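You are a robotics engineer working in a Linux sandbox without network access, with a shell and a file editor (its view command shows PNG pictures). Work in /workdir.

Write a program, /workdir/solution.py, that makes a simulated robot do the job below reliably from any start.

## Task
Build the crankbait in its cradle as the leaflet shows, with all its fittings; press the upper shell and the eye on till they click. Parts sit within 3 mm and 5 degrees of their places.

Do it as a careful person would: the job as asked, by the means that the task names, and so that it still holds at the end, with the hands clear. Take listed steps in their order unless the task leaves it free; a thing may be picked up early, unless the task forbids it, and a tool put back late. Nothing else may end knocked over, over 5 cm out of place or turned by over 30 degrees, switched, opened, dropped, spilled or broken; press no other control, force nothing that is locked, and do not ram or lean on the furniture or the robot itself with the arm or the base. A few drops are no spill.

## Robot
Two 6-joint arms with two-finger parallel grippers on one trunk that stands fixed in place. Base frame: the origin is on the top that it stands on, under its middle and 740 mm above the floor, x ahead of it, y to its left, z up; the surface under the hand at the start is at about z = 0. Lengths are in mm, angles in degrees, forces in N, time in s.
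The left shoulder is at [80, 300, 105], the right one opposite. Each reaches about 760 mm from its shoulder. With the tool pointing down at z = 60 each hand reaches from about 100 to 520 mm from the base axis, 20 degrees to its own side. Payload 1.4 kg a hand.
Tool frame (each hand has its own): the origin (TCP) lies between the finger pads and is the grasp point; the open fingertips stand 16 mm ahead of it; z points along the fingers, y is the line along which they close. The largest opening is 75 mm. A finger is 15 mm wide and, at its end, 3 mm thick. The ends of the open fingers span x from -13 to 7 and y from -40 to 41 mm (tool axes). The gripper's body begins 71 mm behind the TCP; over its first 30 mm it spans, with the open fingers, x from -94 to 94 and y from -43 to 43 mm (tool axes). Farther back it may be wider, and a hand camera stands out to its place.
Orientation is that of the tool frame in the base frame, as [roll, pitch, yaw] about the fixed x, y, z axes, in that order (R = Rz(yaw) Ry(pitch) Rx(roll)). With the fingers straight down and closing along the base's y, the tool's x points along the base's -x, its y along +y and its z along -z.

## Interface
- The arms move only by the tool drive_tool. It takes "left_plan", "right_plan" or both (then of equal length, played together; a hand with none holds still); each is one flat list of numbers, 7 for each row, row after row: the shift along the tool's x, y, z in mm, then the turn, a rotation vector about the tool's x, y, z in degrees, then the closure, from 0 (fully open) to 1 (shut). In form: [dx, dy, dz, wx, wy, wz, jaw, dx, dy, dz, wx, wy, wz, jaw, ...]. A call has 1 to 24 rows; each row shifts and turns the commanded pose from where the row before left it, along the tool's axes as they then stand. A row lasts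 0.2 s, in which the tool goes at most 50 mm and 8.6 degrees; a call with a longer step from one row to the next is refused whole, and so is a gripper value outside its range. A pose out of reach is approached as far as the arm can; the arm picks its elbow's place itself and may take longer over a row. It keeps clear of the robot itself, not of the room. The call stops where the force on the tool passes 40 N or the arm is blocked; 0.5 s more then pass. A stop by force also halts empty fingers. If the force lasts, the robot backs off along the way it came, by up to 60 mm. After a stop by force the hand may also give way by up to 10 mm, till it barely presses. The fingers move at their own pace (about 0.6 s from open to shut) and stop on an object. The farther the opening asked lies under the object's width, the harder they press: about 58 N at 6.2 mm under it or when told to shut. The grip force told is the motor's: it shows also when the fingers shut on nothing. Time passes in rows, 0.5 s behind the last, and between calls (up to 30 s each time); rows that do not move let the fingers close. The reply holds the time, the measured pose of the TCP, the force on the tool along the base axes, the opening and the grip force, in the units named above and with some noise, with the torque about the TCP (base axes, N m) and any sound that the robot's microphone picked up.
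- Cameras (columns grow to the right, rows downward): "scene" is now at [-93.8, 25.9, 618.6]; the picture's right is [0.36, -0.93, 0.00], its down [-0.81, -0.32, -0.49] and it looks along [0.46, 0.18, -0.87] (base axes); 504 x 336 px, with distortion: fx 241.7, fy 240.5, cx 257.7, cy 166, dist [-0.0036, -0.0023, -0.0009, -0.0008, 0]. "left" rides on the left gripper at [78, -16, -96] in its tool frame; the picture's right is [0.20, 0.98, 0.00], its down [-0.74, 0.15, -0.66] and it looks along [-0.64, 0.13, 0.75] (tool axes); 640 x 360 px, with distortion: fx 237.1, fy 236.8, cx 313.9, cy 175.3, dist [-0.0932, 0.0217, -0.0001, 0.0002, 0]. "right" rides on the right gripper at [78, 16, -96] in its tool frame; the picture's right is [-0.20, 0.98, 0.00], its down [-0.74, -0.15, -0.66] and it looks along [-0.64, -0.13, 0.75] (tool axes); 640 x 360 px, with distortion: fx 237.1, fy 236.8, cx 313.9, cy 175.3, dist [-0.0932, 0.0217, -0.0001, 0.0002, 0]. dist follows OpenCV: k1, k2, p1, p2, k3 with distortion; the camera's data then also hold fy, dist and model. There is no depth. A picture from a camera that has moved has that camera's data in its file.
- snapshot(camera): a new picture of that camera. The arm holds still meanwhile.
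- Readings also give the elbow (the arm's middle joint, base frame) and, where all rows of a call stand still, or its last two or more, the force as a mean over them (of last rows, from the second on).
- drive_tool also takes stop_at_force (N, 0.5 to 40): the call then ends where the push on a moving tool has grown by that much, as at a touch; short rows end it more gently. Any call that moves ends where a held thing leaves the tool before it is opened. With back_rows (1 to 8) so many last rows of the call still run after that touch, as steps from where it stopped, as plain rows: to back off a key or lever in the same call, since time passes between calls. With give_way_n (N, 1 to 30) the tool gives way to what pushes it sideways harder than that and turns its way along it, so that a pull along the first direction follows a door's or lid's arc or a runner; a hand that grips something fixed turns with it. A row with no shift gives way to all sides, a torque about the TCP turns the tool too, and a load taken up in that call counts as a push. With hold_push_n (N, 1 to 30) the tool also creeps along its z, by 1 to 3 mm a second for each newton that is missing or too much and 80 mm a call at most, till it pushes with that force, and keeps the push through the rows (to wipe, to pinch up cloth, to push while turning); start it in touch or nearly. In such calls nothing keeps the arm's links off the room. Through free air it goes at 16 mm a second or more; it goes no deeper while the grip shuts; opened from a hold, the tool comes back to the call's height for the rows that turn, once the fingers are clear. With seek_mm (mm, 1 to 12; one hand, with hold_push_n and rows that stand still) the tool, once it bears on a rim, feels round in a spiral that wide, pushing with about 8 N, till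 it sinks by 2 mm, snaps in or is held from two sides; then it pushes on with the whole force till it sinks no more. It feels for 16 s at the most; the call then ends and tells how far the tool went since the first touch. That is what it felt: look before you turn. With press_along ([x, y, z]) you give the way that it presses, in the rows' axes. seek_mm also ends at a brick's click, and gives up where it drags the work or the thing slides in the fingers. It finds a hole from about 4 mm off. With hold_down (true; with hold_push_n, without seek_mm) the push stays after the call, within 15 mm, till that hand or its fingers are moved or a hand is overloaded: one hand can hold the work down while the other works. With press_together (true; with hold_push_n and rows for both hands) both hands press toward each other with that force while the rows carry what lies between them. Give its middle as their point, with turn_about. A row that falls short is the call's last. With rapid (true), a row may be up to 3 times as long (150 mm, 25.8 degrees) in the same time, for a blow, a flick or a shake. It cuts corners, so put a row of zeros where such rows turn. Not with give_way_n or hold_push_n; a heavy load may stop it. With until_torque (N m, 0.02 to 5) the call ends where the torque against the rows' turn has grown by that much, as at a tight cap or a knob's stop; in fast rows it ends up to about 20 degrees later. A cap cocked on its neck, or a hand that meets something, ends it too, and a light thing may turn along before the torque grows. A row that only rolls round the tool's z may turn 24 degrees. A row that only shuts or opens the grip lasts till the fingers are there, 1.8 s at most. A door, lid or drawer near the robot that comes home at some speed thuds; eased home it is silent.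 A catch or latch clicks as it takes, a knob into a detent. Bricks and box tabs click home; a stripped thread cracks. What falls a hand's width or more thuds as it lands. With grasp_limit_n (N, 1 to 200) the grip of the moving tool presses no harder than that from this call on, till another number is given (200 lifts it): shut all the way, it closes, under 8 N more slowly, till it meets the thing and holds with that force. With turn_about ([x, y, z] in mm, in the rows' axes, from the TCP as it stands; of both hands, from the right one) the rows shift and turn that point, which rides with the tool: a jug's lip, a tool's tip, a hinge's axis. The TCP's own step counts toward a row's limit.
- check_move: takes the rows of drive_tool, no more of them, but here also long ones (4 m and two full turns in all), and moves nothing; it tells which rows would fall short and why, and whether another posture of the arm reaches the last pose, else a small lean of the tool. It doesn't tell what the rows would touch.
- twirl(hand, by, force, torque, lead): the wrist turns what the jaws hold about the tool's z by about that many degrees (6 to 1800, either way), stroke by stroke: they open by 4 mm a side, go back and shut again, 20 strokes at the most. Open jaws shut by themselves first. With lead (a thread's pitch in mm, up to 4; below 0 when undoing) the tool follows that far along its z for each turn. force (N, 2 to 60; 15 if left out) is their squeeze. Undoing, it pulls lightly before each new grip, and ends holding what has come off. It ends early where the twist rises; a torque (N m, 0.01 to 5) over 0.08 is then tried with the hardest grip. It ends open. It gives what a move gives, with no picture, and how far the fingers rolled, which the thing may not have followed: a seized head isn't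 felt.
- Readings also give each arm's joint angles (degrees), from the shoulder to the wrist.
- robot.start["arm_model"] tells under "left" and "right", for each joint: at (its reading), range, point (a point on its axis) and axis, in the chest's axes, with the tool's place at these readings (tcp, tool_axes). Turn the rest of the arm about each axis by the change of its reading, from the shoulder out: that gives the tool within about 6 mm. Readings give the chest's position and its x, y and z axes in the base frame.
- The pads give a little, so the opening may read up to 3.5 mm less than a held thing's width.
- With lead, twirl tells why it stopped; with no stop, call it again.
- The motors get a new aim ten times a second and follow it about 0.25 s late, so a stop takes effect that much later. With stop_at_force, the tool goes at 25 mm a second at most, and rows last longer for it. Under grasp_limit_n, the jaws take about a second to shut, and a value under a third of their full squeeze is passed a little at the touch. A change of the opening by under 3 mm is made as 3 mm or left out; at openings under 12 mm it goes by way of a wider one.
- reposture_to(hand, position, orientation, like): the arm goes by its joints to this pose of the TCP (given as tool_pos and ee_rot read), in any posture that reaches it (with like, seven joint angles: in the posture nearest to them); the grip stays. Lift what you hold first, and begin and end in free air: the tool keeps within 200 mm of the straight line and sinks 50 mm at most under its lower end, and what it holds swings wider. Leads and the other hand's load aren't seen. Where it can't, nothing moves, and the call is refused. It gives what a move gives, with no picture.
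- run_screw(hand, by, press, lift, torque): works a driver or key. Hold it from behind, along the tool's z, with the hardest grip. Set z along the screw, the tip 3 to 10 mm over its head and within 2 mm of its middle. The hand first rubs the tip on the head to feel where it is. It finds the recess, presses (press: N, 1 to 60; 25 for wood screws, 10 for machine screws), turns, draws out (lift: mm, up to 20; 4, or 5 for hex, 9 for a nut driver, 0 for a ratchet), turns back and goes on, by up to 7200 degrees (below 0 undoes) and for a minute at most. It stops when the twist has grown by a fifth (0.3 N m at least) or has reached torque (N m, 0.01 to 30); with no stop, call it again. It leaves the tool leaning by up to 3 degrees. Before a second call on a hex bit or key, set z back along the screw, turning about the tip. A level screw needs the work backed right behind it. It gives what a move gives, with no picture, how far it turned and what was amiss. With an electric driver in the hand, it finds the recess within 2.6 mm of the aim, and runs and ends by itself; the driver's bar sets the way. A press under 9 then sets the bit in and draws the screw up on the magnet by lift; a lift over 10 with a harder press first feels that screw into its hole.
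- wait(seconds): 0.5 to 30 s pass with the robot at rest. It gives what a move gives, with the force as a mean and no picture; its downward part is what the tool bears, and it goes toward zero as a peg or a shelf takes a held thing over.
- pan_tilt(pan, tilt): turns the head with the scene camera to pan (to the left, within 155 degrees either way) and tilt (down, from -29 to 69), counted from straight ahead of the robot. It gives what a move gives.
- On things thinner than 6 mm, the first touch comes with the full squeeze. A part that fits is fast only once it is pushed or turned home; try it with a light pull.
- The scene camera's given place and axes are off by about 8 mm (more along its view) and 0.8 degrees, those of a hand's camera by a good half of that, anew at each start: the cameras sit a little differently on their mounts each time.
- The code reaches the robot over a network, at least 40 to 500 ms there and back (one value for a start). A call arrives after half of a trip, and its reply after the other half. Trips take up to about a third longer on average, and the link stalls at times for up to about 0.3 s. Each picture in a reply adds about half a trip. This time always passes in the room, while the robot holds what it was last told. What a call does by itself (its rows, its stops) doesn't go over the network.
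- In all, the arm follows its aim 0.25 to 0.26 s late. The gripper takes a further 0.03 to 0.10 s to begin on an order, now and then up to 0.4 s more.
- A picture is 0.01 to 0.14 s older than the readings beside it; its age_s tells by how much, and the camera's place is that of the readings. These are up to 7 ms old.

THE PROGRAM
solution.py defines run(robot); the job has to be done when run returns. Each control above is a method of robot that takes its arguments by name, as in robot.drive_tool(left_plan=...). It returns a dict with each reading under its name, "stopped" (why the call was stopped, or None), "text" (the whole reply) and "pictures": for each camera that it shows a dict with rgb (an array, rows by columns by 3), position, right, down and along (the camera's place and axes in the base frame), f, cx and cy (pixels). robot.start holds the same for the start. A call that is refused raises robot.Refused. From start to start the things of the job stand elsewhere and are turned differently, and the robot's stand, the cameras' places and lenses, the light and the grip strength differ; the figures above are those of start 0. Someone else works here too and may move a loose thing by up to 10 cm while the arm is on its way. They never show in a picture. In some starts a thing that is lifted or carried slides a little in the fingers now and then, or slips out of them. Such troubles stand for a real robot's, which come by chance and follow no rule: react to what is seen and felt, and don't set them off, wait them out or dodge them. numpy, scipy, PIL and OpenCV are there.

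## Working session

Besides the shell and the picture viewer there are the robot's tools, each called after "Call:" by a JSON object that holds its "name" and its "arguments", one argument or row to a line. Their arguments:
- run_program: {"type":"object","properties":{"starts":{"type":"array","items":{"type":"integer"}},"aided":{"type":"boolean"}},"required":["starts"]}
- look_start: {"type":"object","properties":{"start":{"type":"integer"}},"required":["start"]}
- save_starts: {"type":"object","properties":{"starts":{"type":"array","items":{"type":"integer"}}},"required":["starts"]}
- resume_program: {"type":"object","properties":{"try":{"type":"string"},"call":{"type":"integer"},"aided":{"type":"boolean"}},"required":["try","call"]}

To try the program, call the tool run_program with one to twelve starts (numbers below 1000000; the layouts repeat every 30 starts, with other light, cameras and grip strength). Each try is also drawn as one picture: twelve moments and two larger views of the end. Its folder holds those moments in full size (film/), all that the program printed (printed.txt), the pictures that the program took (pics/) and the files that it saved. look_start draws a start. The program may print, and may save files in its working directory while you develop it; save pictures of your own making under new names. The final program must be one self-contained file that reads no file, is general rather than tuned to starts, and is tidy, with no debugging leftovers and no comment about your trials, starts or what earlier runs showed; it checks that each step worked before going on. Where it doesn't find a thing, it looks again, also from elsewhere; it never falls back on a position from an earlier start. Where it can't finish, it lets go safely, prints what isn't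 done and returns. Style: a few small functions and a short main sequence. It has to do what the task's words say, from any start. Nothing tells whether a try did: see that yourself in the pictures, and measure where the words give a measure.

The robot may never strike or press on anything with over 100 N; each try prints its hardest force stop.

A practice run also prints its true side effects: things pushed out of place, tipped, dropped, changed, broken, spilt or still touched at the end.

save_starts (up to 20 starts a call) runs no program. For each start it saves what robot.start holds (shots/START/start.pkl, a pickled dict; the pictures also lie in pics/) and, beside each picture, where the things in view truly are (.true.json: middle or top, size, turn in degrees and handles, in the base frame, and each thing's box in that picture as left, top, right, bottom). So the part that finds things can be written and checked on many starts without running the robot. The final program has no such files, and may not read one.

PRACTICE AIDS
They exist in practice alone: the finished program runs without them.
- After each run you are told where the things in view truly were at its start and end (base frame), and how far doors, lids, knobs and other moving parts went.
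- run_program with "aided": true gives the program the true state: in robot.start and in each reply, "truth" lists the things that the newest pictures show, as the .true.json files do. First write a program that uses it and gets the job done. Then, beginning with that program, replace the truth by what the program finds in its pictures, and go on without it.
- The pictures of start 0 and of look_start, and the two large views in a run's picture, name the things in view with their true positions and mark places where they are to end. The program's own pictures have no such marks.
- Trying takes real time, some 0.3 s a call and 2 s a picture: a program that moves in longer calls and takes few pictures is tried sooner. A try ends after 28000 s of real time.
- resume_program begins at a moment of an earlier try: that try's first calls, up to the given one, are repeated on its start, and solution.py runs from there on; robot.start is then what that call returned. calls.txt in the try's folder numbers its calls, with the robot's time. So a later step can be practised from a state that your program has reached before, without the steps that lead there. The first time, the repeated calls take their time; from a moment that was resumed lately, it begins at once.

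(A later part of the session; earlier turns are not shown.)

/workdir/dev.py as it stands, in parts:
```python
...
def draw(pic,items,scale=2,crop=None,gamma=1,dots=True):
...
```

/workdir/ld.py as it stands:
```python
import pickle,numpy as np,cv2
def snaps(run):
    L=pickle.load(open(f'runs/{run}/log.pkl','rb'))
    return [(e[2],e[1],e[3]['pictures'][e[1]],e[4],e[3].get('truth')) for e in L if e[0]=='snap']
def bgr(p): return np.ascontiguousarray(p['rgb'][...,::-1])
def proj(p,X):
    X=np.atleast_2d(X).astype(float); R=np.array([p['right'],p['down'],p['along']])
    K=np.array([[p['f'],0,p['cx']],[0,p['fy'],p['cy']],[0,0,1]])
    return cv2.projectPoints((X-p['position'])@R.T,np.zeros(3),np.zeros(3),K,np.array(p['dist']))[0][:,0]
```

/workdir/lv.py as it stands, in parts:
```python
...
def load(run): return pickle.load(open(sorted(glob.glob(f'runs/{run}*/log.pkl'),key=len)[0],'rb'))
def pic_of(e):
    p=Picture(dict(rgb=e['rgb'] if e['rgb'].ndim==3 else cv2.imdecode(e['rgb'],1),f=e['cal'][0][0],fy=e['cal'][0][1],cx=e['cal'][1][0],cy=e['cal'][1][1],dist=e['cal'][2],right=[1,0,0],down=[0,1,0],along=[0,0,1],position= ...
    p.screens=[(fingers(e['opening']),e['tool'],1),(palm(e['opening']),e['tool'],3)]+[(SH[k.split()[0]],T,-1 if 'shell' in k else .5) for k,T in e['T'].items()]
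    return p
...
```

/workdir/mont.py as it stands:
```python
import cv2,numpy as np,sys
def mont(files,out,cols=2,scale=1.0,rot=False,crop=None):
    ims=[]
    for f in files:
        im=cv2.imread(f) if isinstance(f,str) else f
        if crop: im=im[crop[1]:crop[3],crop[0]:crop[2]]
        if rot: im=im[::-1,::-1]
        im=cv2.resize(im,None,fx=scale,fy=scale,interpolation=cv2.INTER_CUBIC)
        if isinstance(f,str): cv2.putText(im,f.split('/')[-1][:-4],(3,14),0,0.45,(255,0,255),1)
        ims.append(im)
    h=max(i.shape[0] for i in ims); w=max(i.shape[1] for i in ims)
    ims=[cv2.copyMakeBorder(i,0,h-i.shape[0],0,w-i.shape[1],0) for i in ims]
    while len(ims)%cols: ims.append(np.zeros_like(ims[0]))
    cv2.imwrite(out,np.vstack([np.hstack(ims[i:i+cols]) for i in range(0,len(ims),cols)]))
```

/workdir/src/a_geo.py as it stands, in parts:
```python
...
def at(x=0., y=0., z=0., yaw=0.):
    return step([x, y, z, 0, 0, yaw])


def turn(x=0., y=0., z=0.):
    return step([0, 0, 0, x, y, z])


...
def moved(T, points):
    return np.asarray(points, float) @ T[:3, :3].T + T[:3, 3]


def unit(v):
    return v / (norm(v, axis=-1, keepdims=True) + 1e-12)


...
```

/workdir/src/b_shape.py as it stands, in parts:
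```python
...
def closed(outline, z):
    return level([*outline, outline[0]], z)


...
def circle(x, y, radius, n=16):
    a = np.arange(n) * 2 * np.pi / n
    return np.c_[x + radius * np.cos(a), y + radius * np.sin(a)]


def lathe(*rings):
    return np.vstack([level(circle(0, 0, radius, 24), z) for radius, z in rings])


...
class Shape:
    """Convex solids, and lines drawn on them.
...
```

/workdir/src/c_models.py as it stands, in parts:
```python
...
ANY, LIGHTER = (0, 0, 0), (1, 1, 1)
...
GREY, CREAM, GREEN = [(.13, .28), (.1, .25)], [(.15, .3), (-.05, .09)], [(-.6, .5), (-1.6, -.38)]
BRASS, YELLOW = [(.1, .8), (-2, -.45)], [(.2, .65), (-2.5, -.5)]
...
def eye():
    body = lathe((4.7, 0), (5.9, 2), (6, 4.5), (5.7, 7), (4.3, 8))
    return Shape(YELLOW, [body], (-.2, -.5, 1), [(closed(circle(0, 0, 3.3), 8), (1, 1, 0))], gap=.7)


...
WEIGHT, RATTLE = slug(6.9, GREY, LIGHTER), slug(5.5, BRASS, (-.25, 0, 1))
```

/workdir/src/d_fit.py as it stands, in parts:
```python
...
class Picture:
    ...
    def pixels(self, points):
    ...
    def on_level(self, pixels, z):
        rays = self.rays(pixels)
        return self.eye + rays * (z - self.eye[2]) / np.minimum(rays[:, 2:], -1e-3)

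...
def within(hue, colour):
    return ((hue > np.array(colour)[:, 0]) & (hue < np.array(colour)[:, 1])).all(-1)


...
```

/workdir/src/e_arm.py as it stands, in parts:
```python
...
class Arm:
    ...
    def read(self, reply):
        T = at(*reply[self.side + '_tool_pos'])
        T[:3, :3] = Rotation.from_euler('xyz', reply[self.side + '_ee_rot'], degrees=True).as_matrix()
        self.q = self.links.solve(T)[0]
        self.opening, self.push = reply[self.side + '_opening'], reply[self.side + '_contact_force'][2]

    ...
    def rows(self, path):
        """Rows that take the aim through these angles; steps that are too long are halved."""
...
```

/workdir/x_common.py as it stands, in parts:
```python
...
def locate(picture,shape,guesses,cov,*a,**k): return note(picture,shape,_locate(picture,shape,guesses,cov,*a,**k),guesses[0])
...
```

```bash
cd /workdir && cat src/j_skills.py x_common.py x6.py lv.py ds.py
```

```text
# ---------------------------------------------------------------- handling the parts

def calibrate(arm):
    """Finds where a camera truly sits on its hand, from how the fingers show."""
    views, T = [], inv(arm.mount)
    for opening in (75, 50, 25):
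        arm.set_jaws(opening)
        picture = arm.snapshot()
        picture.camera = at()
        views.append((picture, fingers(arm.opening)))
    cov = spread(4, 4, 4, .4, .4, .4)
    arm.mount = inv(fit(views, best(locate(*view, [T], cov, 14) for view in views).T, cov, prior=T).T)


def refit(bench, arm, part, reach):
    """Fits a lying part anew from where the hand is."""
    sigmas = (reach / 4, reach / 4, *((.1, .1, .1) if part.flat else (3, 3, 3)), reach / 3)
    found = locate(bench.look(arm), part.shape, [part.T], sigmas, reach)
    if found.score < SURE:
        raise Trouble(f'the {part.name} is not where it was')
    part.put(found.T, part.anchor)


def in_hand(offset, *sigmas):
    """A spread along the tool's axes and about the pads, told in the axes of what they hold."""
    pads = at(1, 0, 11)
    J = np.array([unstep(inv(offset) @ pads @ step(d) @ inv(pads) @ offset) for d in .01 * np.eye(6)]).T / .01
    return J @ spread(*sigmas) @ J.T


def track(bench, arm):
    """Sees how a part sits in the fingers. Shiny parts mirror false edges, so it takes more to move them."""
    part, picture = arm.load, bench.look(arm)
    cov = spread(.7, .7, .1, .1, .1, 2) if part.shiny else in_hand(part.offset, .4, .5, .4, 1, 3, 2)
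    found = fit([(picture, part.shape)], part.T, cov, (2.5, 2, 1.5))
    if found.score < .75:
        pivots = [arm.T @ at(z=11) @ turn(y=angle) @ at(z=-11) @ part.offset for angle in range(-24, 25, 8)]
        slid = locate(picture, part.shape, pivots, in_hand(part.offset, 3, .7, 3, 2, 6, 4), 14)
        found = slid if slid.score > found.score + (.25 if part.shiny else .1) else found
    if found.score > .62:
        part.put(found.T, arm)
    return picture


def release(bench, arm):
    """Opens the fingers a little and lifts them clear."""
    part, arm.load = arm.load, None
    if part:
        part.put(part.T, bench.table)
    arm.set_jaws(arm.opening + 2 * GAP)
    rise(arm)


def rise(arm):
    for height in (HOVER, HOVER / 2, HOVER / 4):
        if arm.solve(at(z=height) @ arm.T)[1] > -1:
            return arm.move(at(z=height) @ arm.T, 8)


def descend(arm, T):
    """Goes down to a pose, and makes up for how far the hand lags."""
    lag = 0
    for _ in range(3):
        arm.move(at(z=-lag) @ T, 5)
        if arm.T[2, 3] - T[2, 3] < .7:
            break
        lag += min(arm.T[2, 3] - T[2, 3], 1.5)


def pick(bench, part):
    arm, grip, pose, _, _ = route(bench, part)
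    part.put(pose, part.anchor)
    arm.set_jaws(grip.width + 2 * GAP)
    travel(bench, arm, at(z=HOVER) @ part.T @ grip.T)
    refit(bench, arm, part, 20)
    arm.settle(at(z=18) @ part.T @ grip.T)
    refit(bench, arm, part, 8)
    descend(arm, part.T @ grip.T)
    arm.set_jaws(0, 45)
    if not .4 * grip.width < arm.opening or abs(arm.opening - grip.width + 1.5) > (7 if part.shell else 3):
        release(bench, arm)
        raise Trouble(f'the fingers missed the {part.name}')
    bench.look(arm)
    part.offset = step(unstep(inv(arm.T) @ part.T @ grip.T) * [1, 0, 1, 0, 1, 0]) @ inv(grip.T)
    part.anchor, part.flat, arm.load, arm.gripping = arm, False, part, arm.opening
    rise(arm)
    track(bench, arm)


class Seat:
    """The place that a held part goes to, and the tool poses over it."""

    def __init__(self, part, anchor, T):
        self.part, self.anchor, self.offset = part, anchor, inv(anchor.T) @ T

    @property
    def T(self):
        return self.anchor.T @ self.offset

    def over(self, z, shift=(0, 0), tilt=np.eye(4)):
        return at(*shift, z) @ self.T @ tilt @ inv(self.part.offset)

    def miss(self):
        return (self.part.T - self.T)[:3, 3]


def watch(bench, arm):
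    return bench.look(arm) if arm.load.shiny else track(bench, arm)


def line_up(bench, arm, seat, *place):
    """Brings a held part to a place over its seat, till the camera shows it there."""
    for _ in range(3):
        arm.settle(seat.over(*place))
        watch(bench, arm)
        if norm((seat.over(*place) - arm.T)[:2, 3]) < .7:
            break


def hook_in(bench, arm, part, seat):
    """Dips one corner of a T head into its recess, slides it into the corner there, and lays it flat."""
    corner, way, angles = part.corner
    tilt, way = at(*corner) @ turn(*angles) @ inv(at(*corner)), seat.T[:2, :2] @ way
    if arm.solve(seat.over(0, way, tilt))[1] < 1:
        return work_in(bench, arm, part, seat)
    line_up(bench, arm, seat, part.depth + 3, -2 * way, tilt)
    descend(arm, seat.over(part.depth - .7, -2 * way, tilt))
    bench.look(arm)
    arm.move(seat.over(0, 2 * way, tilt), 1.5)
    bench.look(arm)
    arm.settle(seat.over(-.5), free=False)
    watch(bench, arm)
    return part.shiny or seat.miss()[2] < part.depth - 1.5


def work_in(bench, arm, part, seat):
    """Lowers a part into its seat with a wiggle, and feels for the way in if it stands on the rim."""
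    line_up(bench, arm, seat, part.depth + 4)
    shift = (2.5, 0) if part.name == 'rattle 2' and not hasattr(part, 'tried') else (0, 0)
    part.tried = True
    arm.move(seat.over(part.depth, shift), 2)
    arm.settle(seat.over(max(part.depth - 5, part.rise - 1.5), shift), free=False)
    eye = watch(bench, arm).eye
    if seat.miss()[2] > part.depth - 1.6 and not part.corner:
        print('   rim', part.name, seat.miss().round(1))
        ray = unit(part.T[:3, 3] - eye)
        part.put(at(*ray * np.clip(.7 * (part.depth - seat.miss()[2]) / ray[2], -2, 2)) @ part.T, arm)
        arm.play([arm.aim + arm.trim] * 2, hold_push_n=8, seek_mm=4, press_along=(-arm.T[2, :3]).tolist())
        watch(bench, arm)
        print('   sought', seat.miss().round(1))
    if seat.miss()[2] < part.depth - 1.6 and part.depth > 5:
        arm.settle(seat.over(part.rise - 1.5), free=False)
        watch(bench, arm)
    print('   end', part.name, seat.miss().round(1))
    return seat.miss()[2] < max(part.depth - 4, 1.4 + part.rise)


def insert(bench, arm, part, end):
    """Brings a held part over its seat and puts it in; false if it will not go."""
    seat = Seat(part, part.host, at(z=-part.rise) @ end)
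    for _ in range(3):
        travel(bench, arm, seat.over(HOVER))
        track(bench, arm)
        if not (bench.cradle.seen or bench.parts[0].seen):
            return False
        if (hook_in if part.corner and part.name != 'hanger 1' else work_in)(bench, arm, part, seat):
            release(bench, arm)
            part.put(part.goal, part.host)
            return True
        rise(arm)
    return False


def set_down(bench, arm, part, end):
    seat = Seat(part, bench.table, end)
    travel(bench, arm, seat.over(HOVER / 2))
    track(bench, arm)
    arm.settle(seat.over(4))
    track(bench, arm)
    arm.settle(seat.over(-1.5), free=False)
    release(bench, arm)


def place(bench, part):
    """Takes a held part to its seat, or to the mat where that cannot be done with this grip."""
    arm, _, _, end, seat = route(bench, part)
    if seat and not insert(bench, arm, part, end):
        (arm, _, _, end, _), seat = route(bench, part, aside=True), False
    if not seat:
        set_down(bench, arm, part, end)


def seated(part, lift=0):
    """Whether a part lies in its seat, or at most so much over it."""
    turned = inv(part.goal) @ part.T
    miss, askew = moved(turned, part.shape.middle) - part.shape.middle, tilt_of(turned)
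    if part.slug:
        return norm(miss[:2]) < 2.5 and abs(miss[2]) < 4 and min(askew, 180 - askew) < 20
    return norm(miss[:2]) < 2 and -2 < miss[2] < 1.6 + lift and askew < (8 if part.round else 4) and (part.round or abs(yaw_of(turned)) < 4)


def press(bench, part, spot):
    """Pushes on a spot of a part with the shut fingers; true if it clicks."""
    x, y, z = moved(part.goal, [*spot, part.shape.corners[:, 2].max()])
    tools = np.array([pinch(x, y, z, z, yaw, lean) for yaw in range(0, 360, 15) for lean in range(-30, 41, 5)])
    ground = bench.ground()
    costs = np.array([effort(arm, at(z=6) @ tools, -2 * GAP, ground) + 10 * (1 + tools[:, 2, 2]) + arm.parked for arm in bench.arms])
    a, k = np.unravel_index(costs.argmin(), costs.shape)
    if not np.isfinite(costs[a, k]):
        raise Trouble(f'no hand can press the {part.name}')
    arm, aim = bench.arms[a], inv(part.goal) @ tools[k]
    arm.set_jaws(0, 30)
    travel(bench, arm, at(z=HOVER) @ part.goal @ aim)
    bench.look(arm)
    arm.settle(at(z=10) @ part.goal @ aim)
    bench.look(arm)
    arm.move(at(z=2) @ part.goal @ aim, 3)
    clicks = arm.clicks
    for force in (10, 20, 30):
        arm.play([arm.aim + arm.trim] * 10, hold_push_n=force, press_along=(-arm.T[2, :3]).tolist())
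        if arm.clicks > clicks:
            break
    rise(arm)
    return arm.clicks > clicks


import pickle, time, traceback
np.set_printoptions(precision=2,suppress=True,linewidth=200)
CAP=470; LOG=[]; TAG=['']
class Spy:
    """counts calls, keeps texts and truth"""
    def __init__(s,robot,n=0): s.robot,s.start,s.n,s.truth,s.Refused=robot,robot.start,n,[],robot.Refused
    def __getattr__(s,name):
        if name.startswith('__'): raise AttributeError(name)
        def call(**kw):
            if s.n>=CAP: raise RuntimeError('cap')
            r=getattr(s.robot,name)(**kw); s.n+=1
            if name=='snapshot': s.truth=r.get('truth') or []
            else: s.last=r
            LOG.append(dict(kind=name,n=s.n,tag=TAG[0],kw=kw,r={k:v for k,v in r.items() if k not in('pictures','truth')}))
            if r.get('stopped') or 'click' in r['text'] or 'thud' in r['text']: print('  #%d'%s.n,TAG[0],r.get('stopped'),[l for l in r['text'].split('\n') if 'click' in l or 'thud' in l])
            return r
        return call
_look=Bench.look
def _logged(bench,arm):
    p=_look(bench,arm); import sys
    e=dict(kind='look',n=bench.robot.n,tag=TAG[0],where=sys._getframe(1).f_code.co_name+str(sys._getframe(1).f_lineno)+'<'+sys._getframe(2).f_code.co_name,side=arm.side,rgb=p.rgb.astype(np.uint8),cal=(p.focal,p.centre,p.lens),camera=p.camera,tool=arm.T,q=arm.q,aim=arm.aim+arm.trim,opening=arm.opening,push=arm.push,
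        T={t.name:t.T for t in bench.known()},seen=[t.name for t in bench.things if t.seen and isinstance(t.anchor,Mark)],truth=bench.robot.truth,fits=[])
    LOG.append(e); p.entry=e; e['rgb']=cv2.imencode('.png',e['rgb'])[1]; return p
Bench.look=_logged
_locate=locate; _fit=fit
WSUNK,RSUNK=WEIGHT.sunk,RATTLE.sunk
def note(picture,shape,f,guess):
    if hasattr(picture,'entry'): picture.entry['fits'].append(([k for k,v in globals().items() if v is shape][:1],f.T,f.score,f.count,guess))
    return f
def locate(picture,shape,guesses,cov,*a,**k): return note(picture,shape,_locate(picture,shape,guesses,cov,*a,**k),guesses[0])
def fit(views,T,*a,**k):
    import sys
    f=_fit(views,T,*a,**k)
    return note(*views[0],f,T) if sys._getframe(1).f_code.co_name=='track' else f
def dump(): pickle.dump(LOG,open('log.pkl','wb'))
def checkpoint(bench,name):
    spy=bench.robot; bench.robot=None
    for a in bench.arms: a.robot=None
    shapes={id(v):k for k,v in globals().items() if isinstance(v,Shape)}
    class P(pickle.Pickler):
        def persistent_id(s,o):
            if isinstance(o,Shape): return shapes.get(id(o))
            if isinstance(o,type) and globals().get(o.__name__) is o and o.__module__==Shape.__module__: return o.__name__
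    import io,zlib; f=io.BytesIO(); P(f).dump(bench); open(f'ck_{spy.n}.z','wb').write(zlib.compress(f.getvalue()))
    bench.robot=spy
    for a in bench.arms: a.robot=spy
    print('#%d'%spy.n,name)
def restore(robot,data,n):
    import io,zlib,base64
    class U(pickle.Unpickler):
        def persistent_load(s,k): return globals()[k]
    bench=U(io.BytesIO(zlib.decompress(base64.b64decode(data)))).load(); bench.robot=Spy(robot,n); bench.robot.last=robot.start
    for a in bench.arms: a.robot=bench.robot
    return bench
_install=install; _advance=advance; _run=run; _find=find
def install(bench,part):
    TAG[0]=part.name; checkpoint(bench,part.name); _install(bench,part)
def find(bench,part):
    _find(bench,part)
    if part.anchor is part.host and (part.spots or not seated(part)): print('   in seat?',part.name,(moved(inv(part.goal),part.middle)-part.shape.middle).round(1),unstep(inv(part.goal)@part.T)[3:].round(1))
def run(robot):
    try: _run(Spy(robot))
    except Exception: traceback.print_exc()
    finally: dump()
"""lv.py run [first_call last_call] : list looks; with v: montage of crops about the fingertips; f: full frames"""
from dev import *
SH={'cradle':CRADLE,'board':BOARD,'lower':LOWER,'upper':UPPER,'weight':WEIGHT,'rattle':RATTLE,'hanger':HANGER,'lip':LIP,'fin':FIN,'eye':EYE}
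exec(open('x_truth.py').read()); WSUNK,RSUNK=WEIGHT.sunk,RATTLE.sunk
def load(run): return pickle.load(open(sorted(glob.glob(f'runs/{run}*/log.pkl'),key=len)[0],'rb'))
def pic_of(e):
    p=Picture(dict(rgb=e['rgb'] if e['rgb'].ndim==3 else cv2.imdecode(e['rgb'],1),f=e['cal'][0][0],fy=e['cal'][0][1],cx=e['cal'][1][0],cy=e['cal'][1][1],dist=e['cal'][2],right=[1,0,0],down=[0,1,0],along=[0,0,1],position=[0,0,0]),e['camera'])
    p.screens=[(fingers(e['opening']),e['tool'],1),(palm(e['opening']),e['tool'],3)]+[(SH[k.split()[0]],T,-1 if 'shell' in k else .5) for k,T in e['T'].items()]
    return p
def truth_of(e,name,near):
    n=NAMES.get(name) or NAMES.get(name[:-2]); L=[t for t in e['truth'] if t['name']==n]
    return min(L,key=lambda t:norm(t['centre']-near)) if L else None
if __name__=='__main__':
    L=load(sys.argv[1]); a,b=int(sys.argv[2]),int(sys.argv[3]); mode=sys.argv[4] if len(sys.argv)>4 else ''; ims=[]
    for e in L:
        if not a<=e['n']<=b: continue
        if e['kind']!='look':
            if 'c' in mode and e['kind']!='snapshot':
                r=e['r']; side='left' if 'left_plan' in e['kw'] else 'right'; print('     #%d'%e['n'],e['kind'],side,len(e['kw'].get(side+'_plan',[]))//7,'t',r['clock'],r[side+'_tool_pos'],'F',r[side+'_contact_force'],'open',r[side+'_opening'],r[side+'_grasp_force'],r['stopped'] or '')
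            continue
        fits=[f for f in e['fits'] if f[0] and {'WSUNK':'WEIGHT','RSUNK':'RATTLE'}.get(f[0][0],f[0][0]).lower()==e['tag'].split(' ')[0]]; txt=''
        if fits:
            f=fits[-1]; t=truth_of(e,e['tag'],f[1][:3,3]); txt='fit %s y%.1f t%.1f s%.2f n%d'%(f[1][:3,3].round(1),yaw_of(f[1]),tilt_of(f[1]),f[2],f[3])
            if t: txt+=' true %s y%d t%d'%([int(x) for x in t['centre']],t['yaw'],t['tilt'])
        if 'q' not in mode: print('#%d'%e['n'],e['tag'],e['where'],e['side'][0],'tip',moved(e['tool'],[1,0,16]).round(1),'o%.1f F%.1f'%(e['opening'],e['push']),''.join(s[0] for s in e['seen']),txt)
        if 'v' in mode or 'f' in mode:
            p=pic_of(e); last={}
            for f in e['fits']:
                if f[0] and f[2]>.2: last[f[0][0]]=f[1]
            items=[(globals()[k],T) for k,T in last.items()] if 'n' not in mode else []
            if 'f' in mode: im=draw(p,items,1)
            else:
                c=p.pixels(fits[-1][1][:3,3]) if fits and 'p' in mode else p.pixels(moved(e['tool'],[0,0,22])); im=draw(p,items,1 if 'w' in mode else 2,(c,*((400,280) if 'w' in mode else (200,140))),.8)
            cv2.putText(im,'%d %s'%(e['n'],e['where'].split('<')[0]),(3,14),0,.5,(0,255,255),1); ims.append(im)
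    if ims:
        if os.path.exists('v/a.png'): os.remove('v/a.png')
        mont(ims,'v/a.png',2 if 'f' in mode else 4 if len(ims)>6 else 3)
"""dataset of loose slugs in logged pictures -> ds.pkl"""
from lv import *
import collections
out=[]; cnt=collections.Counter()
for run in sys.argv[1:]:
    G=None
    for e in load(run):
        if e['kind']!='look': continue
        c=[t for t in e['truth'] if t['name']=='lure cradle']
        if c and 'cradle' in e['T']: G=e['T']['cradle']@inv(at(*c[0]['centre'][:2],0,c[0]['yaw'])@at(-12))
        if G is None or not e['where'].startswith(('view','refit')): continue
        p=None
        for t in e['truth']:
            if t['name'] not in('ballast weight','rattle capsule') or 'box' not in t: continue
            z=t['centre'][2]; lie=t['tilt']>45; r=7 if 'weight' in t['name'] else 5.5
            floor=z-(r if lie else 10)
            if min(abs(floor),abs(floor-12))>.6 or 3<t['tilt']<87: continue
            c=moved(G,t['centre']); d=norm(c-e['camera'][:3,3]); key=(run,t['name'],tuple(np.round(np.array(t['centre'])/10)),d<200)
            if d>330 or cnt[key]>=(5 if d<200 else 2): continue
            if p is None: p=pic_of(e); p.screens=p.screens[:2]
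            b=t['box']; uv=np.array([b[0]+b[2],b[1]+b[3]])/2
            if abs(uv-(320,180)).max()>230 or not 25<uv[1]<335: continue
            m=p.on_level([uv],z)[0]; T=at(*m,t['yaw']+90+yaw_of(G))@turn(y=90*lie)@at(z=-10)
            if p.shows(moved(T,WEIGHT.corners)).mean()<1 or norm(m-c)>15: continue
            cnt[key]+=1
            out.append(dict(run=run,n=e['n'],name=t['name'].split()[0],lie=lie,floor=round(floor/12)*12,T=T,d=d,e={k:e[k] for k in('rgb','cal','camera','opening','tool')}|{'T':{}},board=e['T'].get('board')))
for o in out:
    if o['e']['rgb'].ndim==3: o['e']['rgb']=cv2.imencode('.png',o['e']['rgb'])[1]
pickle.dump(out,open('ds.pkl','wb')); print(collections.Counter((o['name'],o['lie'],o['floor'],o['d']<200) for o in out))
```

```bash
cd /workdir && ls runs && cat x_truth.py && cat dev.py && python3 -c "
from lv import *
L=load('017_start0')
e=[e for e in L if e['kind']=='look'][30]
print(e['truth'])
"
```

```text
002_start1
004_start9
005_start9
006_start9
007_start10
008_start9
009_start9
010_start9
011_start10
011_start4
011_start9
012_start9
013_start9
014_start0
014_start6
015_start0
015_start1
015_start11
015_start14
015_start17
015_start2
015_start21
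015_start28
015_start3
015_start5
015_start6
015_start8
016_start3
016_start9
017_start0
017_start1
017_start10
017_start2
017_start4
017_start5
017_start6
017_start7
NAMES={'lower shell':'lower lure shell','upper shell':'upper lure shell','weight':'ballast weight','rattle':'rattle capsule','hanger':'hook hanger','lip':'diving lip','fin':'tail fin','eye':'lure eye'}
def set_truth(b,things):
    by={}
    for t in things:
        if not any(norm(np.subtract(t['centre'],u['centre']))<3 for u in by.get(t['name'],[])): by.setdefault(t['name'],[]).append(t)
    c=by['lure cradle'][0]; b.mark(b.cradle,at(*c['centre'][:2],0,c['yaw'])@at(-12))
    c=by['lure fittings board'][0]; b.mark(b.board,at(*c['centre'][:2],0,c['yaw']))
    for p in b.parts:
        if p.on_board is not None: p.put(b.board.T@p.on_board,b.board); continue
        L=by.get(NAMES.get(p.name) or NAMES[p.name[:-2]],[])
        if not L: continue
        t=L.pop(0); c=t['centre']
        if p.slug: p.put(at(*c,t['yaw']+90)@turn(y=90 if t['tilt']>45 else 0)@at(z=-10))
        else: p.put(at(*c,t['yaw'])@at(z=4.5 if p.shape is LOWER else -7))
    g=np.stack(np.mgrid[:CELLS[0],:CELLS[1]],-1)+CORNER
    for t in by.get('leaflet',[]):
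        l=moved(inv(at(*t['centre'][:2],0,t['yaw'])),np.dstack([g,0*g[...,0]]))
        b.clutter=np.maximum(b.clutter,np.clip(3*np.minimum(210-abs(l[...,0]),l[...,1]+96),0,300)).astype(np.float32)
    for t in by.get('lure shell board',[]):
        l=moved(inv(at(*t['centre'][:2],0,t['yaw'])),np.dstack([g,0*g[...,0]]))
        b.clutter=np.maximum(b.clutter,18*((abs(l[...,0])<93)&(abs(l[...,1])<103))).astype(np.float32)
    for t in by.get('blue t-shirt',[]):
        b.clutter=np.maximum(b.clutter,np.clip(3*(115-norm(g-t['centre'][:2],axis=-1)),0,110)).astype(np.float32)
    for y in(300,-300): b.clutter=np.maximum(b.clutter,np.clip(3*(85-norm(g-(40,y),axis=-1)),0,150)).astype(np.float32)
import glob,pickle,sys,os
for _f in sorted(glob.glob('/workdir/src/[a-y]_*.py')): exec(compile(open(_f).read(),_f,'exec'))
from ld import snaps
from scipy.optimize import least_squares
from mont import mont
np.set_printoptions(precision=2,suppress=True,linewidth=160)
def draw(pic,items,scale=2,crop=None,gamma=1,dots=True):
    im=(255*(pic.rgb/255)**gamma).astype(np.uint8)[...,::-1]
    im=cv2.resize(np.ascontiguousarray(im),None,fx=scale,fy=scale,interpolation=cv2.INTER_CUBIC)
    for k,(shape,T) in enumerate(items):
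        _,uv,n,t=pic.edges(shape,T)
        if len(uv)==0: continue
        off,tr=find_edges(pic,uv,n,t,1.5)
        for u,o,w in zip(uv,off,tr):
            q=((u+.5)*scale-.5)
            cv2.circle(im,(int(q[0]*16),int(q[1]*16)),10,(255,80,0) if w>.3 and abs(o)<.6 else (255,0,255),-1,cv2.LINE_AA,4)
    if crop is not None:
        c,w,h=crop; im=cv2.getRectSubPix(im,(int(w*scale),int(h*scale)),(float(round(c[0]*scale)),float(round(c[1]*scale))))
    return np.ascontiguousarray(im[::-1,::-1])
def adjust(views,build,par,sig,Ts,covs,rounds=(3,2,1.5,1.5),mask=None):
    """views: list of lists of (pic,key); build(par,key)->Shape. Joint GN over poses and shape parameters."""
    par=np.array(par,float); par0=par.copy(); sig=np.array(sig,float); Ts=list(Ts); T0=list(Ts); n=len(par); free=np.nonzero(sig>0)[0]
    for reach in rounds:
        cache={}
        def sh(j,key):
            if (j,key) not in cache:
                q=par.copy()
                if j>=0: q[j]+=.02
                cache[j,key]=build(q,key)
            return cache[j,key]
        rows=[];miss=[];tr=[]
        for i,V in enumerate(views):
            for pic,key in V:
                T=Ts[i]; pts,uv,nn,t=pic.edges(sh(-1,key),T)
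                if mask is not None: k=mask(pic,pts,uv,nn); pts,uv,nn,t=pts[k],uv[k],nn[k],t[k]
                if not len(pts): continue
                o,w=find_edges(pic,uv,nn,t,reach); J=np.zeros((len(pts),len(free)+6*len(Ts)))
                for a,d in enumerate(.01*np.eye(6)): J[:,len(free)+6*i+a]=((pic.pixels(moved(T@step(d),pts))-uv)*nn).sum(1)/.01
                for a,j in enumerate(free):
                    p2=sh(j,key).edges(moved(inv(T),pic.eye))[0]; D=norm(pts[:,None]-p2[None],axis=2); k=D.argmin(1)
                    J[:,a]=np.where(D.min(1)<.07,((pic.pixels(moved(T,p2[k]))-uv)*nn).sum(1)/.02,0)
                rows.append(J);miss.append(o);tr.append(w)
        J=np.vstack(rows);miss=np.concatenate(miss);tr=np.concatenate(tr)
        from scipy.linalg import block_diag
        F=block_diag(np.diag(1/sig[free]**2),*[np.linalg.inv(c) for c in covs]); off=np.concatenate([(par-par0)[free]]+[unstep(inv(a)@b) for a,b in zip(T0,Ts)]); ch=np.zeros(len(off))
        for width in np.geomspace(reach,max(.3,reach/5),5):
            w=tr/(1+((miss-J@ch)/width)**2)**2/.16; H=J.T@(w[:,None]*J)+F; ch=np.linalg.solve(H,J.T@(w*miss)-F@off)
        par[free]+=ch[:len(free)]; Ts=[T@step(ch[len(free)+6*i:][:6]) for i,T in enumerate(Ts)]
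    print('median res %.3f n %d'%(np.median(abs(miss-J@ch)[tr>.3]),len(miss)),'sd',np.sqrt(np.diag(np.linalg.inv(H))[:len(free)]))
    return par,Ts
def toolpose(r,side):
    T=at(*r[side+'_tool_pos']); T[:3,:3]=Rotation.from_euler('xyz',r[side+'_ee_rot'],degrees=True).as_matrix(); return T
def placed(shape,T):
    s=Shape(shape.colour,[moved(T,x) for x in shape.solids],shape.tint,gap=shape.gap); s.marks=[(moved(T,p),w@T[:3,:3].T,t) for p,w,t in shape.marks]; return s
def picture(s):
    pic=Picture(s[2]); T=toolpose(s[3],s[1]); o=s[3][s[1]+'_opening']; pic.screens=[(fingers(o),T,5),(palm(o),T,5)]; return pic
import json
def layout(s):
    T={}
    for cam in('scene','left','right'):
        got={}
        for t in json.load(open(f'/workdir/shots/{s}/pics/000_{cam}.true.json'))['things']: got.setdefault(t['name'],[]).append(t)
        for k,v in got.items():
            for t in v:
                if not any(norm(np.subtract(t['centre'],u['centre']))<3 for u in T.get(k,[])): T.setdefault(k,[]).append(t)
    return T
def flatpose(t,z=0): return at(*t['centre'][:2],z,t['yaw'])
STARTS=[s for s in range(30) if s!=20]
[{'name': 'lure cradle', 'centre': [301.0, 139.0, 11.0], 'size': [250.0, 100.0, 21.0], 'yaw': -46.0, 'tilt': 0, 'foot_top_z': [0.0, 21.0]}, {'name': 'lower lure shell', 'centre': [231.0, 495.0, 19.0], 'size': [160.0, 54.0, 19.0], 'yaw': 2.0, 'tilt': 7, 'foot_top_z': [-1.0, 39.0]}, {'name': 'ballast weight', 'centre': [384.0, -183.0, 22.0], 'size': [14.0, 14.0, 20.0], 'yaw': 37.0, 'tilt': 0, 'foot_top_z': [12.0, 32.0]}, {'name': 'rattle capsule', 'centre': [368.0, -96.0, 22.0], 'size': [11.0, 11.0, 20.0], 'yaw': -30.0, 'tilt': 0, 'foot_top_z': [12.0, 32.0]}, {'name': 'hook hanger', 'centre': [303.0, -32.0, 23.0], 'size': [16.0, 26.0, 2.0], 'yaw': -91.0, 'tilt': 0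, 'foot_top_z': [22.0, 25.0]}, {'name': 'ballast weight', 'centre': [474.0, 10.0, 7.0], 'size': [14.0, 14.0, 20.0], 'yaw': 156.0, 'tilt': 90, 'foot_top_z': [-3.0, 17.0]}, {'name': 'rattle capsule', 'centre': [345.0, -185.0, 22.0], 'size': [11.0, 11.0, 20.0], 'yaw': -15.0, 'tilt': 0, 'foot_top_z': [12.0, 32.0]}, {'name': 'hook hanger', 'centre': [302.0, -81.0, 23.0], 'size': [16.0, 26.0, 2.0], 'yaw': -91.0, 'tilt': 0, 'foot_top_z': [22.0, 25.0]}, {'name': 'diving lip', 'centre': [371.0, -48.0, 26.0], 'size': [48.0, 3.0, 28.0], 'yaw': -91.0, 'tilt': 0, 'foot_top_z': [12.0, 40.0]}, {'name': 'tail fin', 'centre': [303.0, -148.0, 23.0], 'size': [59.0, 44.0, 3.0], 'yaw': -91.0, 'tilt': 0, 'foot_top_z': [22.0, 25.0]}, {'name': 'upper lure shell', 'centre': [409.0, 503.0, 23.0], 'size': [160.0, 54.0, 14.0], 'yaw': 58.0, 'tilt': 5, 'foot_top_z': [9.0, 37.0]}, {'name': 'lure eye', 'centre': [373.0, -144.0, 22.0], 'size': [12.0, 12.0, 8.0], 'yaw': -91.0, 'tilt': 0, 'foot_top_z': [18.0, 26.0]}, {'name': 'lure shell board', 'centre': [348.0, 464.0, 9.0], 'size': [180.0, 200.0, 18.0], 'yaw': -98.0, 'tilt': 0, 'foot_top_z': [0.0, 18.0]}, {'name': 'blue t-shirt', 'centre': [354.0, 687.0, 30.0], 'corners': [[233.0, 682.0, 13.0], [374.0, 593.0, 2.0], [459.0, 719.0, 7.0], [395.0, 803.0, 10.0]], 'top_z': 99.0, 'own_corners': [[388.0, 800.0, 3.0], [296.0, 692.0, 2.0], [311.0, 678.0, 14.0], [429.0, 726.0, 1.0]], 'lies_open': 0.19, 'neck': [325.0, 624.0, 5.0]}, {'name': 'lure fittings board', 'centre': [364.0, -99.0, 11.0], 'size': [180.0, 200.0, 22.0], 'yaw': -91.0, 'tilt': 0, 'foot_top_z': [0.0, 22.0]}]
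```

```bash
cd /workdir && python3 - <<'E'
s=open('ds.py').read()
s=s.replace(" or 'box' not in t","")
s=s.replace("""b=t['box']; uv=np.array([b[0]+b[2],b[1]+b[3]])/2""","uv=p.pixels(c)")
s=s.replace("m=p.on_level([uv],z)[0];","m=c;")
open('ds.py','w').write(s)
E
time python3 ds.py 017_start0 017_start1 017_start2 017_start4 017_start5 017_start6 017_start7 017_start10 016_start3 016_start9
cat > dv.py <<'E'
from lv import *
D=pickle.load(open('ds.pkl','rb'))
name=sys.argv[1]; near=sys.argv[2]=='n'; ims=[]
for i,o in enumerate(D):
    if o['name']!=name or (o['d']<200)!=near: continue
    p=pic_of(o['e']); c=p.pixels(moved(o['T'],[0,0,10])); w=64 if near else 42
    im=draw(p,[],2 if near else 3,(c,w,w),.8); cv2.putText(im,'%d %s'%(i,o['run'][9:]),(2,10),0,.35,(0,255,255),1); ims.append(im)
print(len(ims)); mont(ims[:80],'v/a.png',10)
E
python3 dv.py ballast n
```

```text
Counter({('rattle', False, 12, np.True_): 49, ('ballast', False, 0, np.True_): 36, ('ballast', False, 12, np.True_): 28, ('rattle', False, 12, np.False_): 25, ('rattle', False, 0, np.True_): 25, ('ballast', True, 0, np.True_): 21, ('ballast', False, 0, np.False_): 21, ('rattle', False, 0, np.False_): 17, ('ballast', False, 12, np.False_): 14, ('ballast', True, 0, np.False_): 8})
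85
real	0m13.119s
user	0m11.274s
sys	0m1.994s
```

View /workdir/v/a.png

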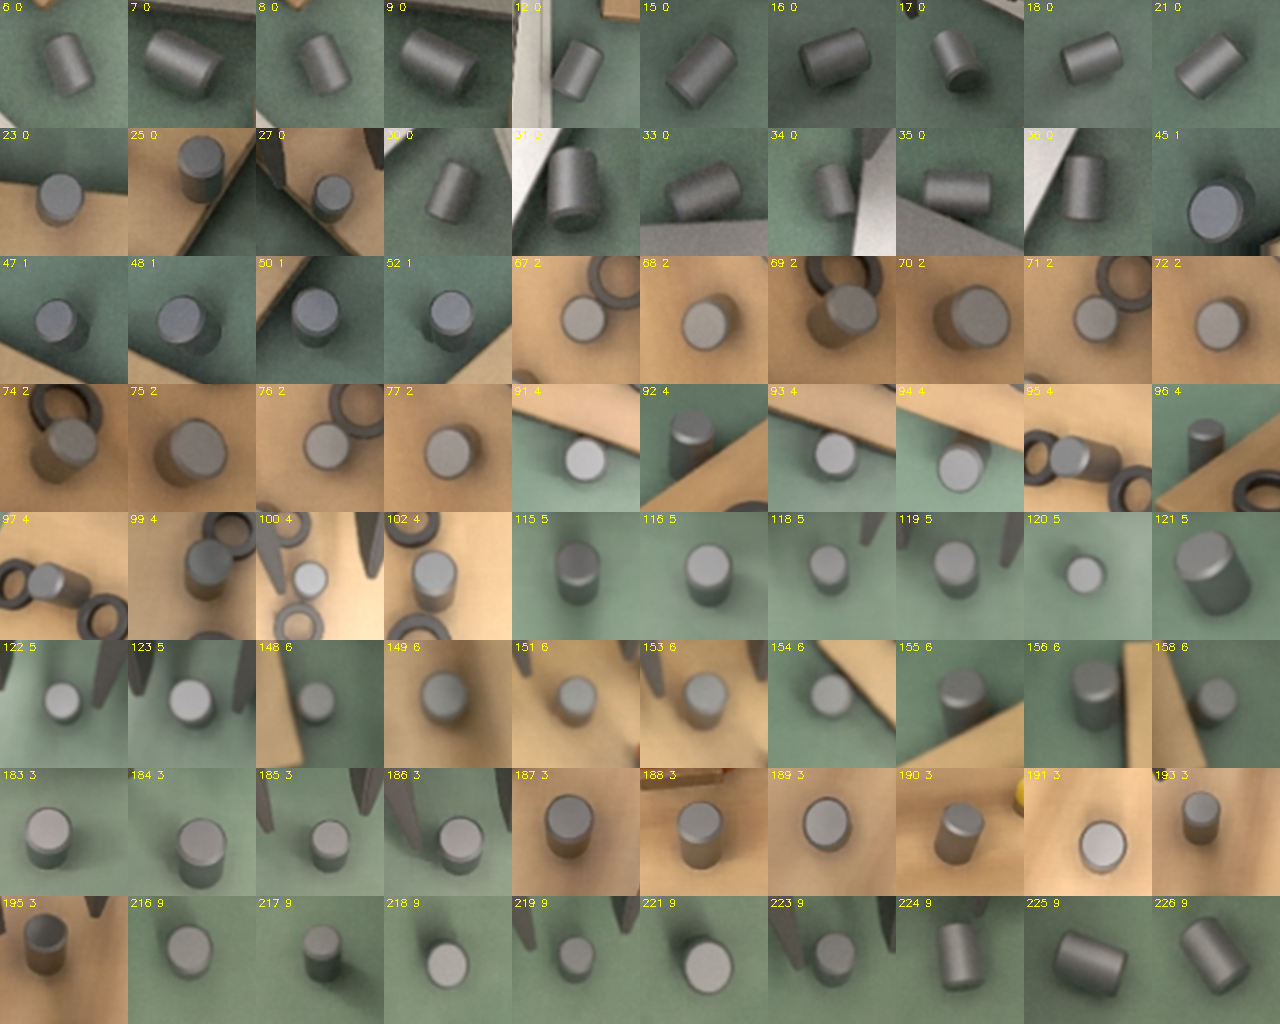

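```bash
cd /workdir && cat > w5.py <<'E'
from lv import *
import time
D=pickle.load(open('ds.pkl','rb'))
body=lambda r:[lathe((r-1,0),(r,1),(r,19),(r-1,20))]
def disc(r,t): rim=circle(0,0,r,24); return [(closed(rim,20),t),(closed(rim[::-1],0),t)]
V={'ballast':{'S0':Shape(GREY,body(6.9),LIGHTER,disc(5.8,(-.5,-.5,-1)),.8),'S1':Shape(GREY,body(6.9),(0,1,-.5),disc(5.8,(-.5,-.5,-1)),.8),'S2':Shape(GREY,body(6.9),ANY,disc(5.8,(-.5,-.5,-1)),.8),
   'L0':Shape(GREY,body(6.9),ANY,gap=.8),'L1':Shape(GREY,body(6.9),(0,1,-.5),gap=.8),'L2':Shape(GREY,body(6.9),(-.3,1,-.6),gap=.8)},
   'rattle':{'S0':RATTLE,'L0':RATTLE}}
name=sys.argv[1]; rng=np.random.default_rng(0); rows=[]
for i,o in enumerate(D):
    if o['name']!=name or o['d']>200: continue
    p=pic_of(o['e']); c=moved(o['T'],[0,0,10]); r=7 if name=='ballast' else 5.5; res={}
    ray=c-p.eye
    for k,s in V[name].items():
        z=o['floor']+(10 if k[0]=='S' else r); m=p.eye+ray*(z-p.eye[2])/ray[2]
        G=[at(*m)@at(z=-10)] if k[0]=='S' else [at(*m,y)@turn(y=90)@at(z=-10) for y in range(0,180,20)]
        f=locate(p,s,G,(8,8,1.5,3,3,12),10); res[k]=f
    rows.append([i,o['lie']]+[f.score for f in res.values()])
    print(i,o['run'][9:],'LIE' if o['lie'] else 'std',o['floor'],'ang %2d'%np.degrees(np.arccos(-unit(ray)[2])),' '.join('%s %.2f'%(k,f.score) for k,f in res.items())) if '-v' in sys.argv else 0
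R=np.array(rows)
for lie in(0,1):
    if (R[:,1]==lie).any(): print('lie' if lie else 'stand',list(V[name])); print(np.percentile(R[R[:,1]==lie,2:],[0,10,50,90,100],axis=0))
E
time python3 w5.py ballast; python3 w5.py rattle
```

```text
stand ['S0', 'S1', 'S2', 'L0', 'L1', 'L2']
[[0.34 0.33 0.44 0.35 0.12 0.  ]
 [0.51 0.43 0.54 0.43 0.23 0.02]
 [0.7  0.67 0.75 0.53 0.31 0.11]
 [0.89 0.85 0.88 0.72 0.54 0.24]
 [0.99 0.99 0.99 0.9  0.78 0.37]]
lie ['S0', 'S1', 'S2', 'L0', 'L1', 'L2']
[[0.24 0.15 0.25 0.47 0.1  0.01]
 [0.28 0.16 0.35 0.53 0.26 0.05]
 [0.36 0.24 0.42 0.61 0.46 0.12]
 [0.49 0.37 0.5  0.78 0.68 0.17]
 [0.51 0.45 0.56 0.88 0.82 0.21]]
stand ['S0', 'L0']
[[0.   0.  ]
 [0.29 0.05]
 [0.93 0.61]
 [0.99 0.82]
 [1.   0.95]]
real	1m15.606s
user	1m15.504s
sys	0m0.130s
```

```bash
cd /workdir && cat > dv.py <<'E'
from lv import *
D=pickle.load(open('ds.pkl','rb'))
name=sys.argv[1]; near=sys.argv[2]=='n'; ims=[]
for i,o in enumerate(D):
    if o['name']!=name or (o['d']<200)!=near: continue
    p=pic_of(o['e']); c=p.pixels(moved(o['T'],[0,0,10])); w=64 if near else 42
    if 'h' in sys.argv[3:]:
        h=p.hue; p.rgb=np.dstack([np.clip((h[...,0]+.1)/.6,0,1)*255,within(h,GREY if name=='ballast' else BRASS)*200,np.clip((h[...,1]+.2)/.45,0,1)*255]).astype(np.float32)
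    if 'b' in sys.argv[3:]:
        h=p.hue; p.rgb=np.dstack([np.clip((h[...,1]+.2)/.45,0,1)*255]*3).astype(np.float32)
    im=draw(p,[],2 if near else 3,(c,w,w),1 if sys.argv[3:] else .8); cv2.putText(im,'%d %s'%(i,o['run'][9:]),(2,10),0,.35,(0,255,255),1); ims.append(im)
print(len(ims)); mont(ims[:80],'v/a.png',10)
E
python3 dv.py ballast n h
```

```text
85
```

View /workdir/v/a.png

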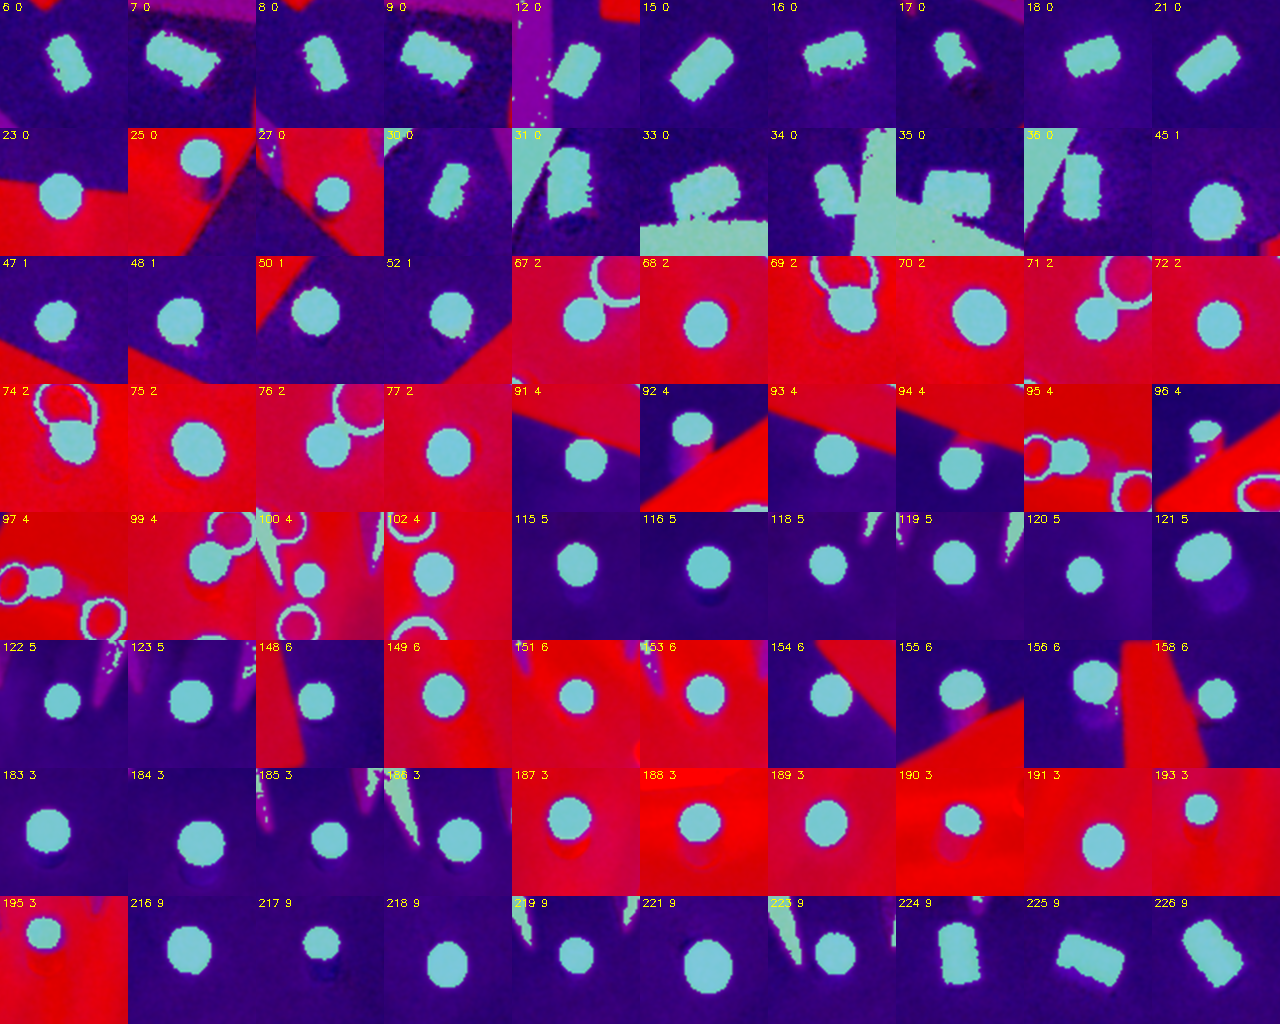

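```bash
cd /workdir && python3 dv.py rattle n && python3 w5.py rattle -v | awk '$8<0.75'
```

```text
74
55 1 std 12 ang  4 S0 0.00 L0 0.00
124 5 std 12 ang  8 S0 0.19 L0 0.09
126 5 std 12 ang 10 S0 0.48 L0 0.00
128 5 std 12 ang  6 S0 0.00 L0 0.00
130 5 std 12 ang  8 S0 0.00 L0 0.00
135 5 std 0 ang  9 S0 0.12 L0 0.03
138 5 std 0 ang  8 S0 0.22 L0 0.00
139 5 std 0 ang  7 S0 0.00 L0 0.00
157 6 std 12 ang 41 S0 0.47 L0 0.43
159 6 std 12 ang 41 S0 0.71 L0 0.41
192 3 std 12 ang 28 S0 0.68 L0 0.73
214 9 std 12 ang  2 S0 0.00 L0 0.00
236 9 std 12 ang 10 S0 0.49 L0 0.23
stand ['S0', 'L0']
[[0.   0.  ]
 [0.29 0.05]
 [0.93 0.61]
 [0.99 0.82]
 [1.   0.95]]
```

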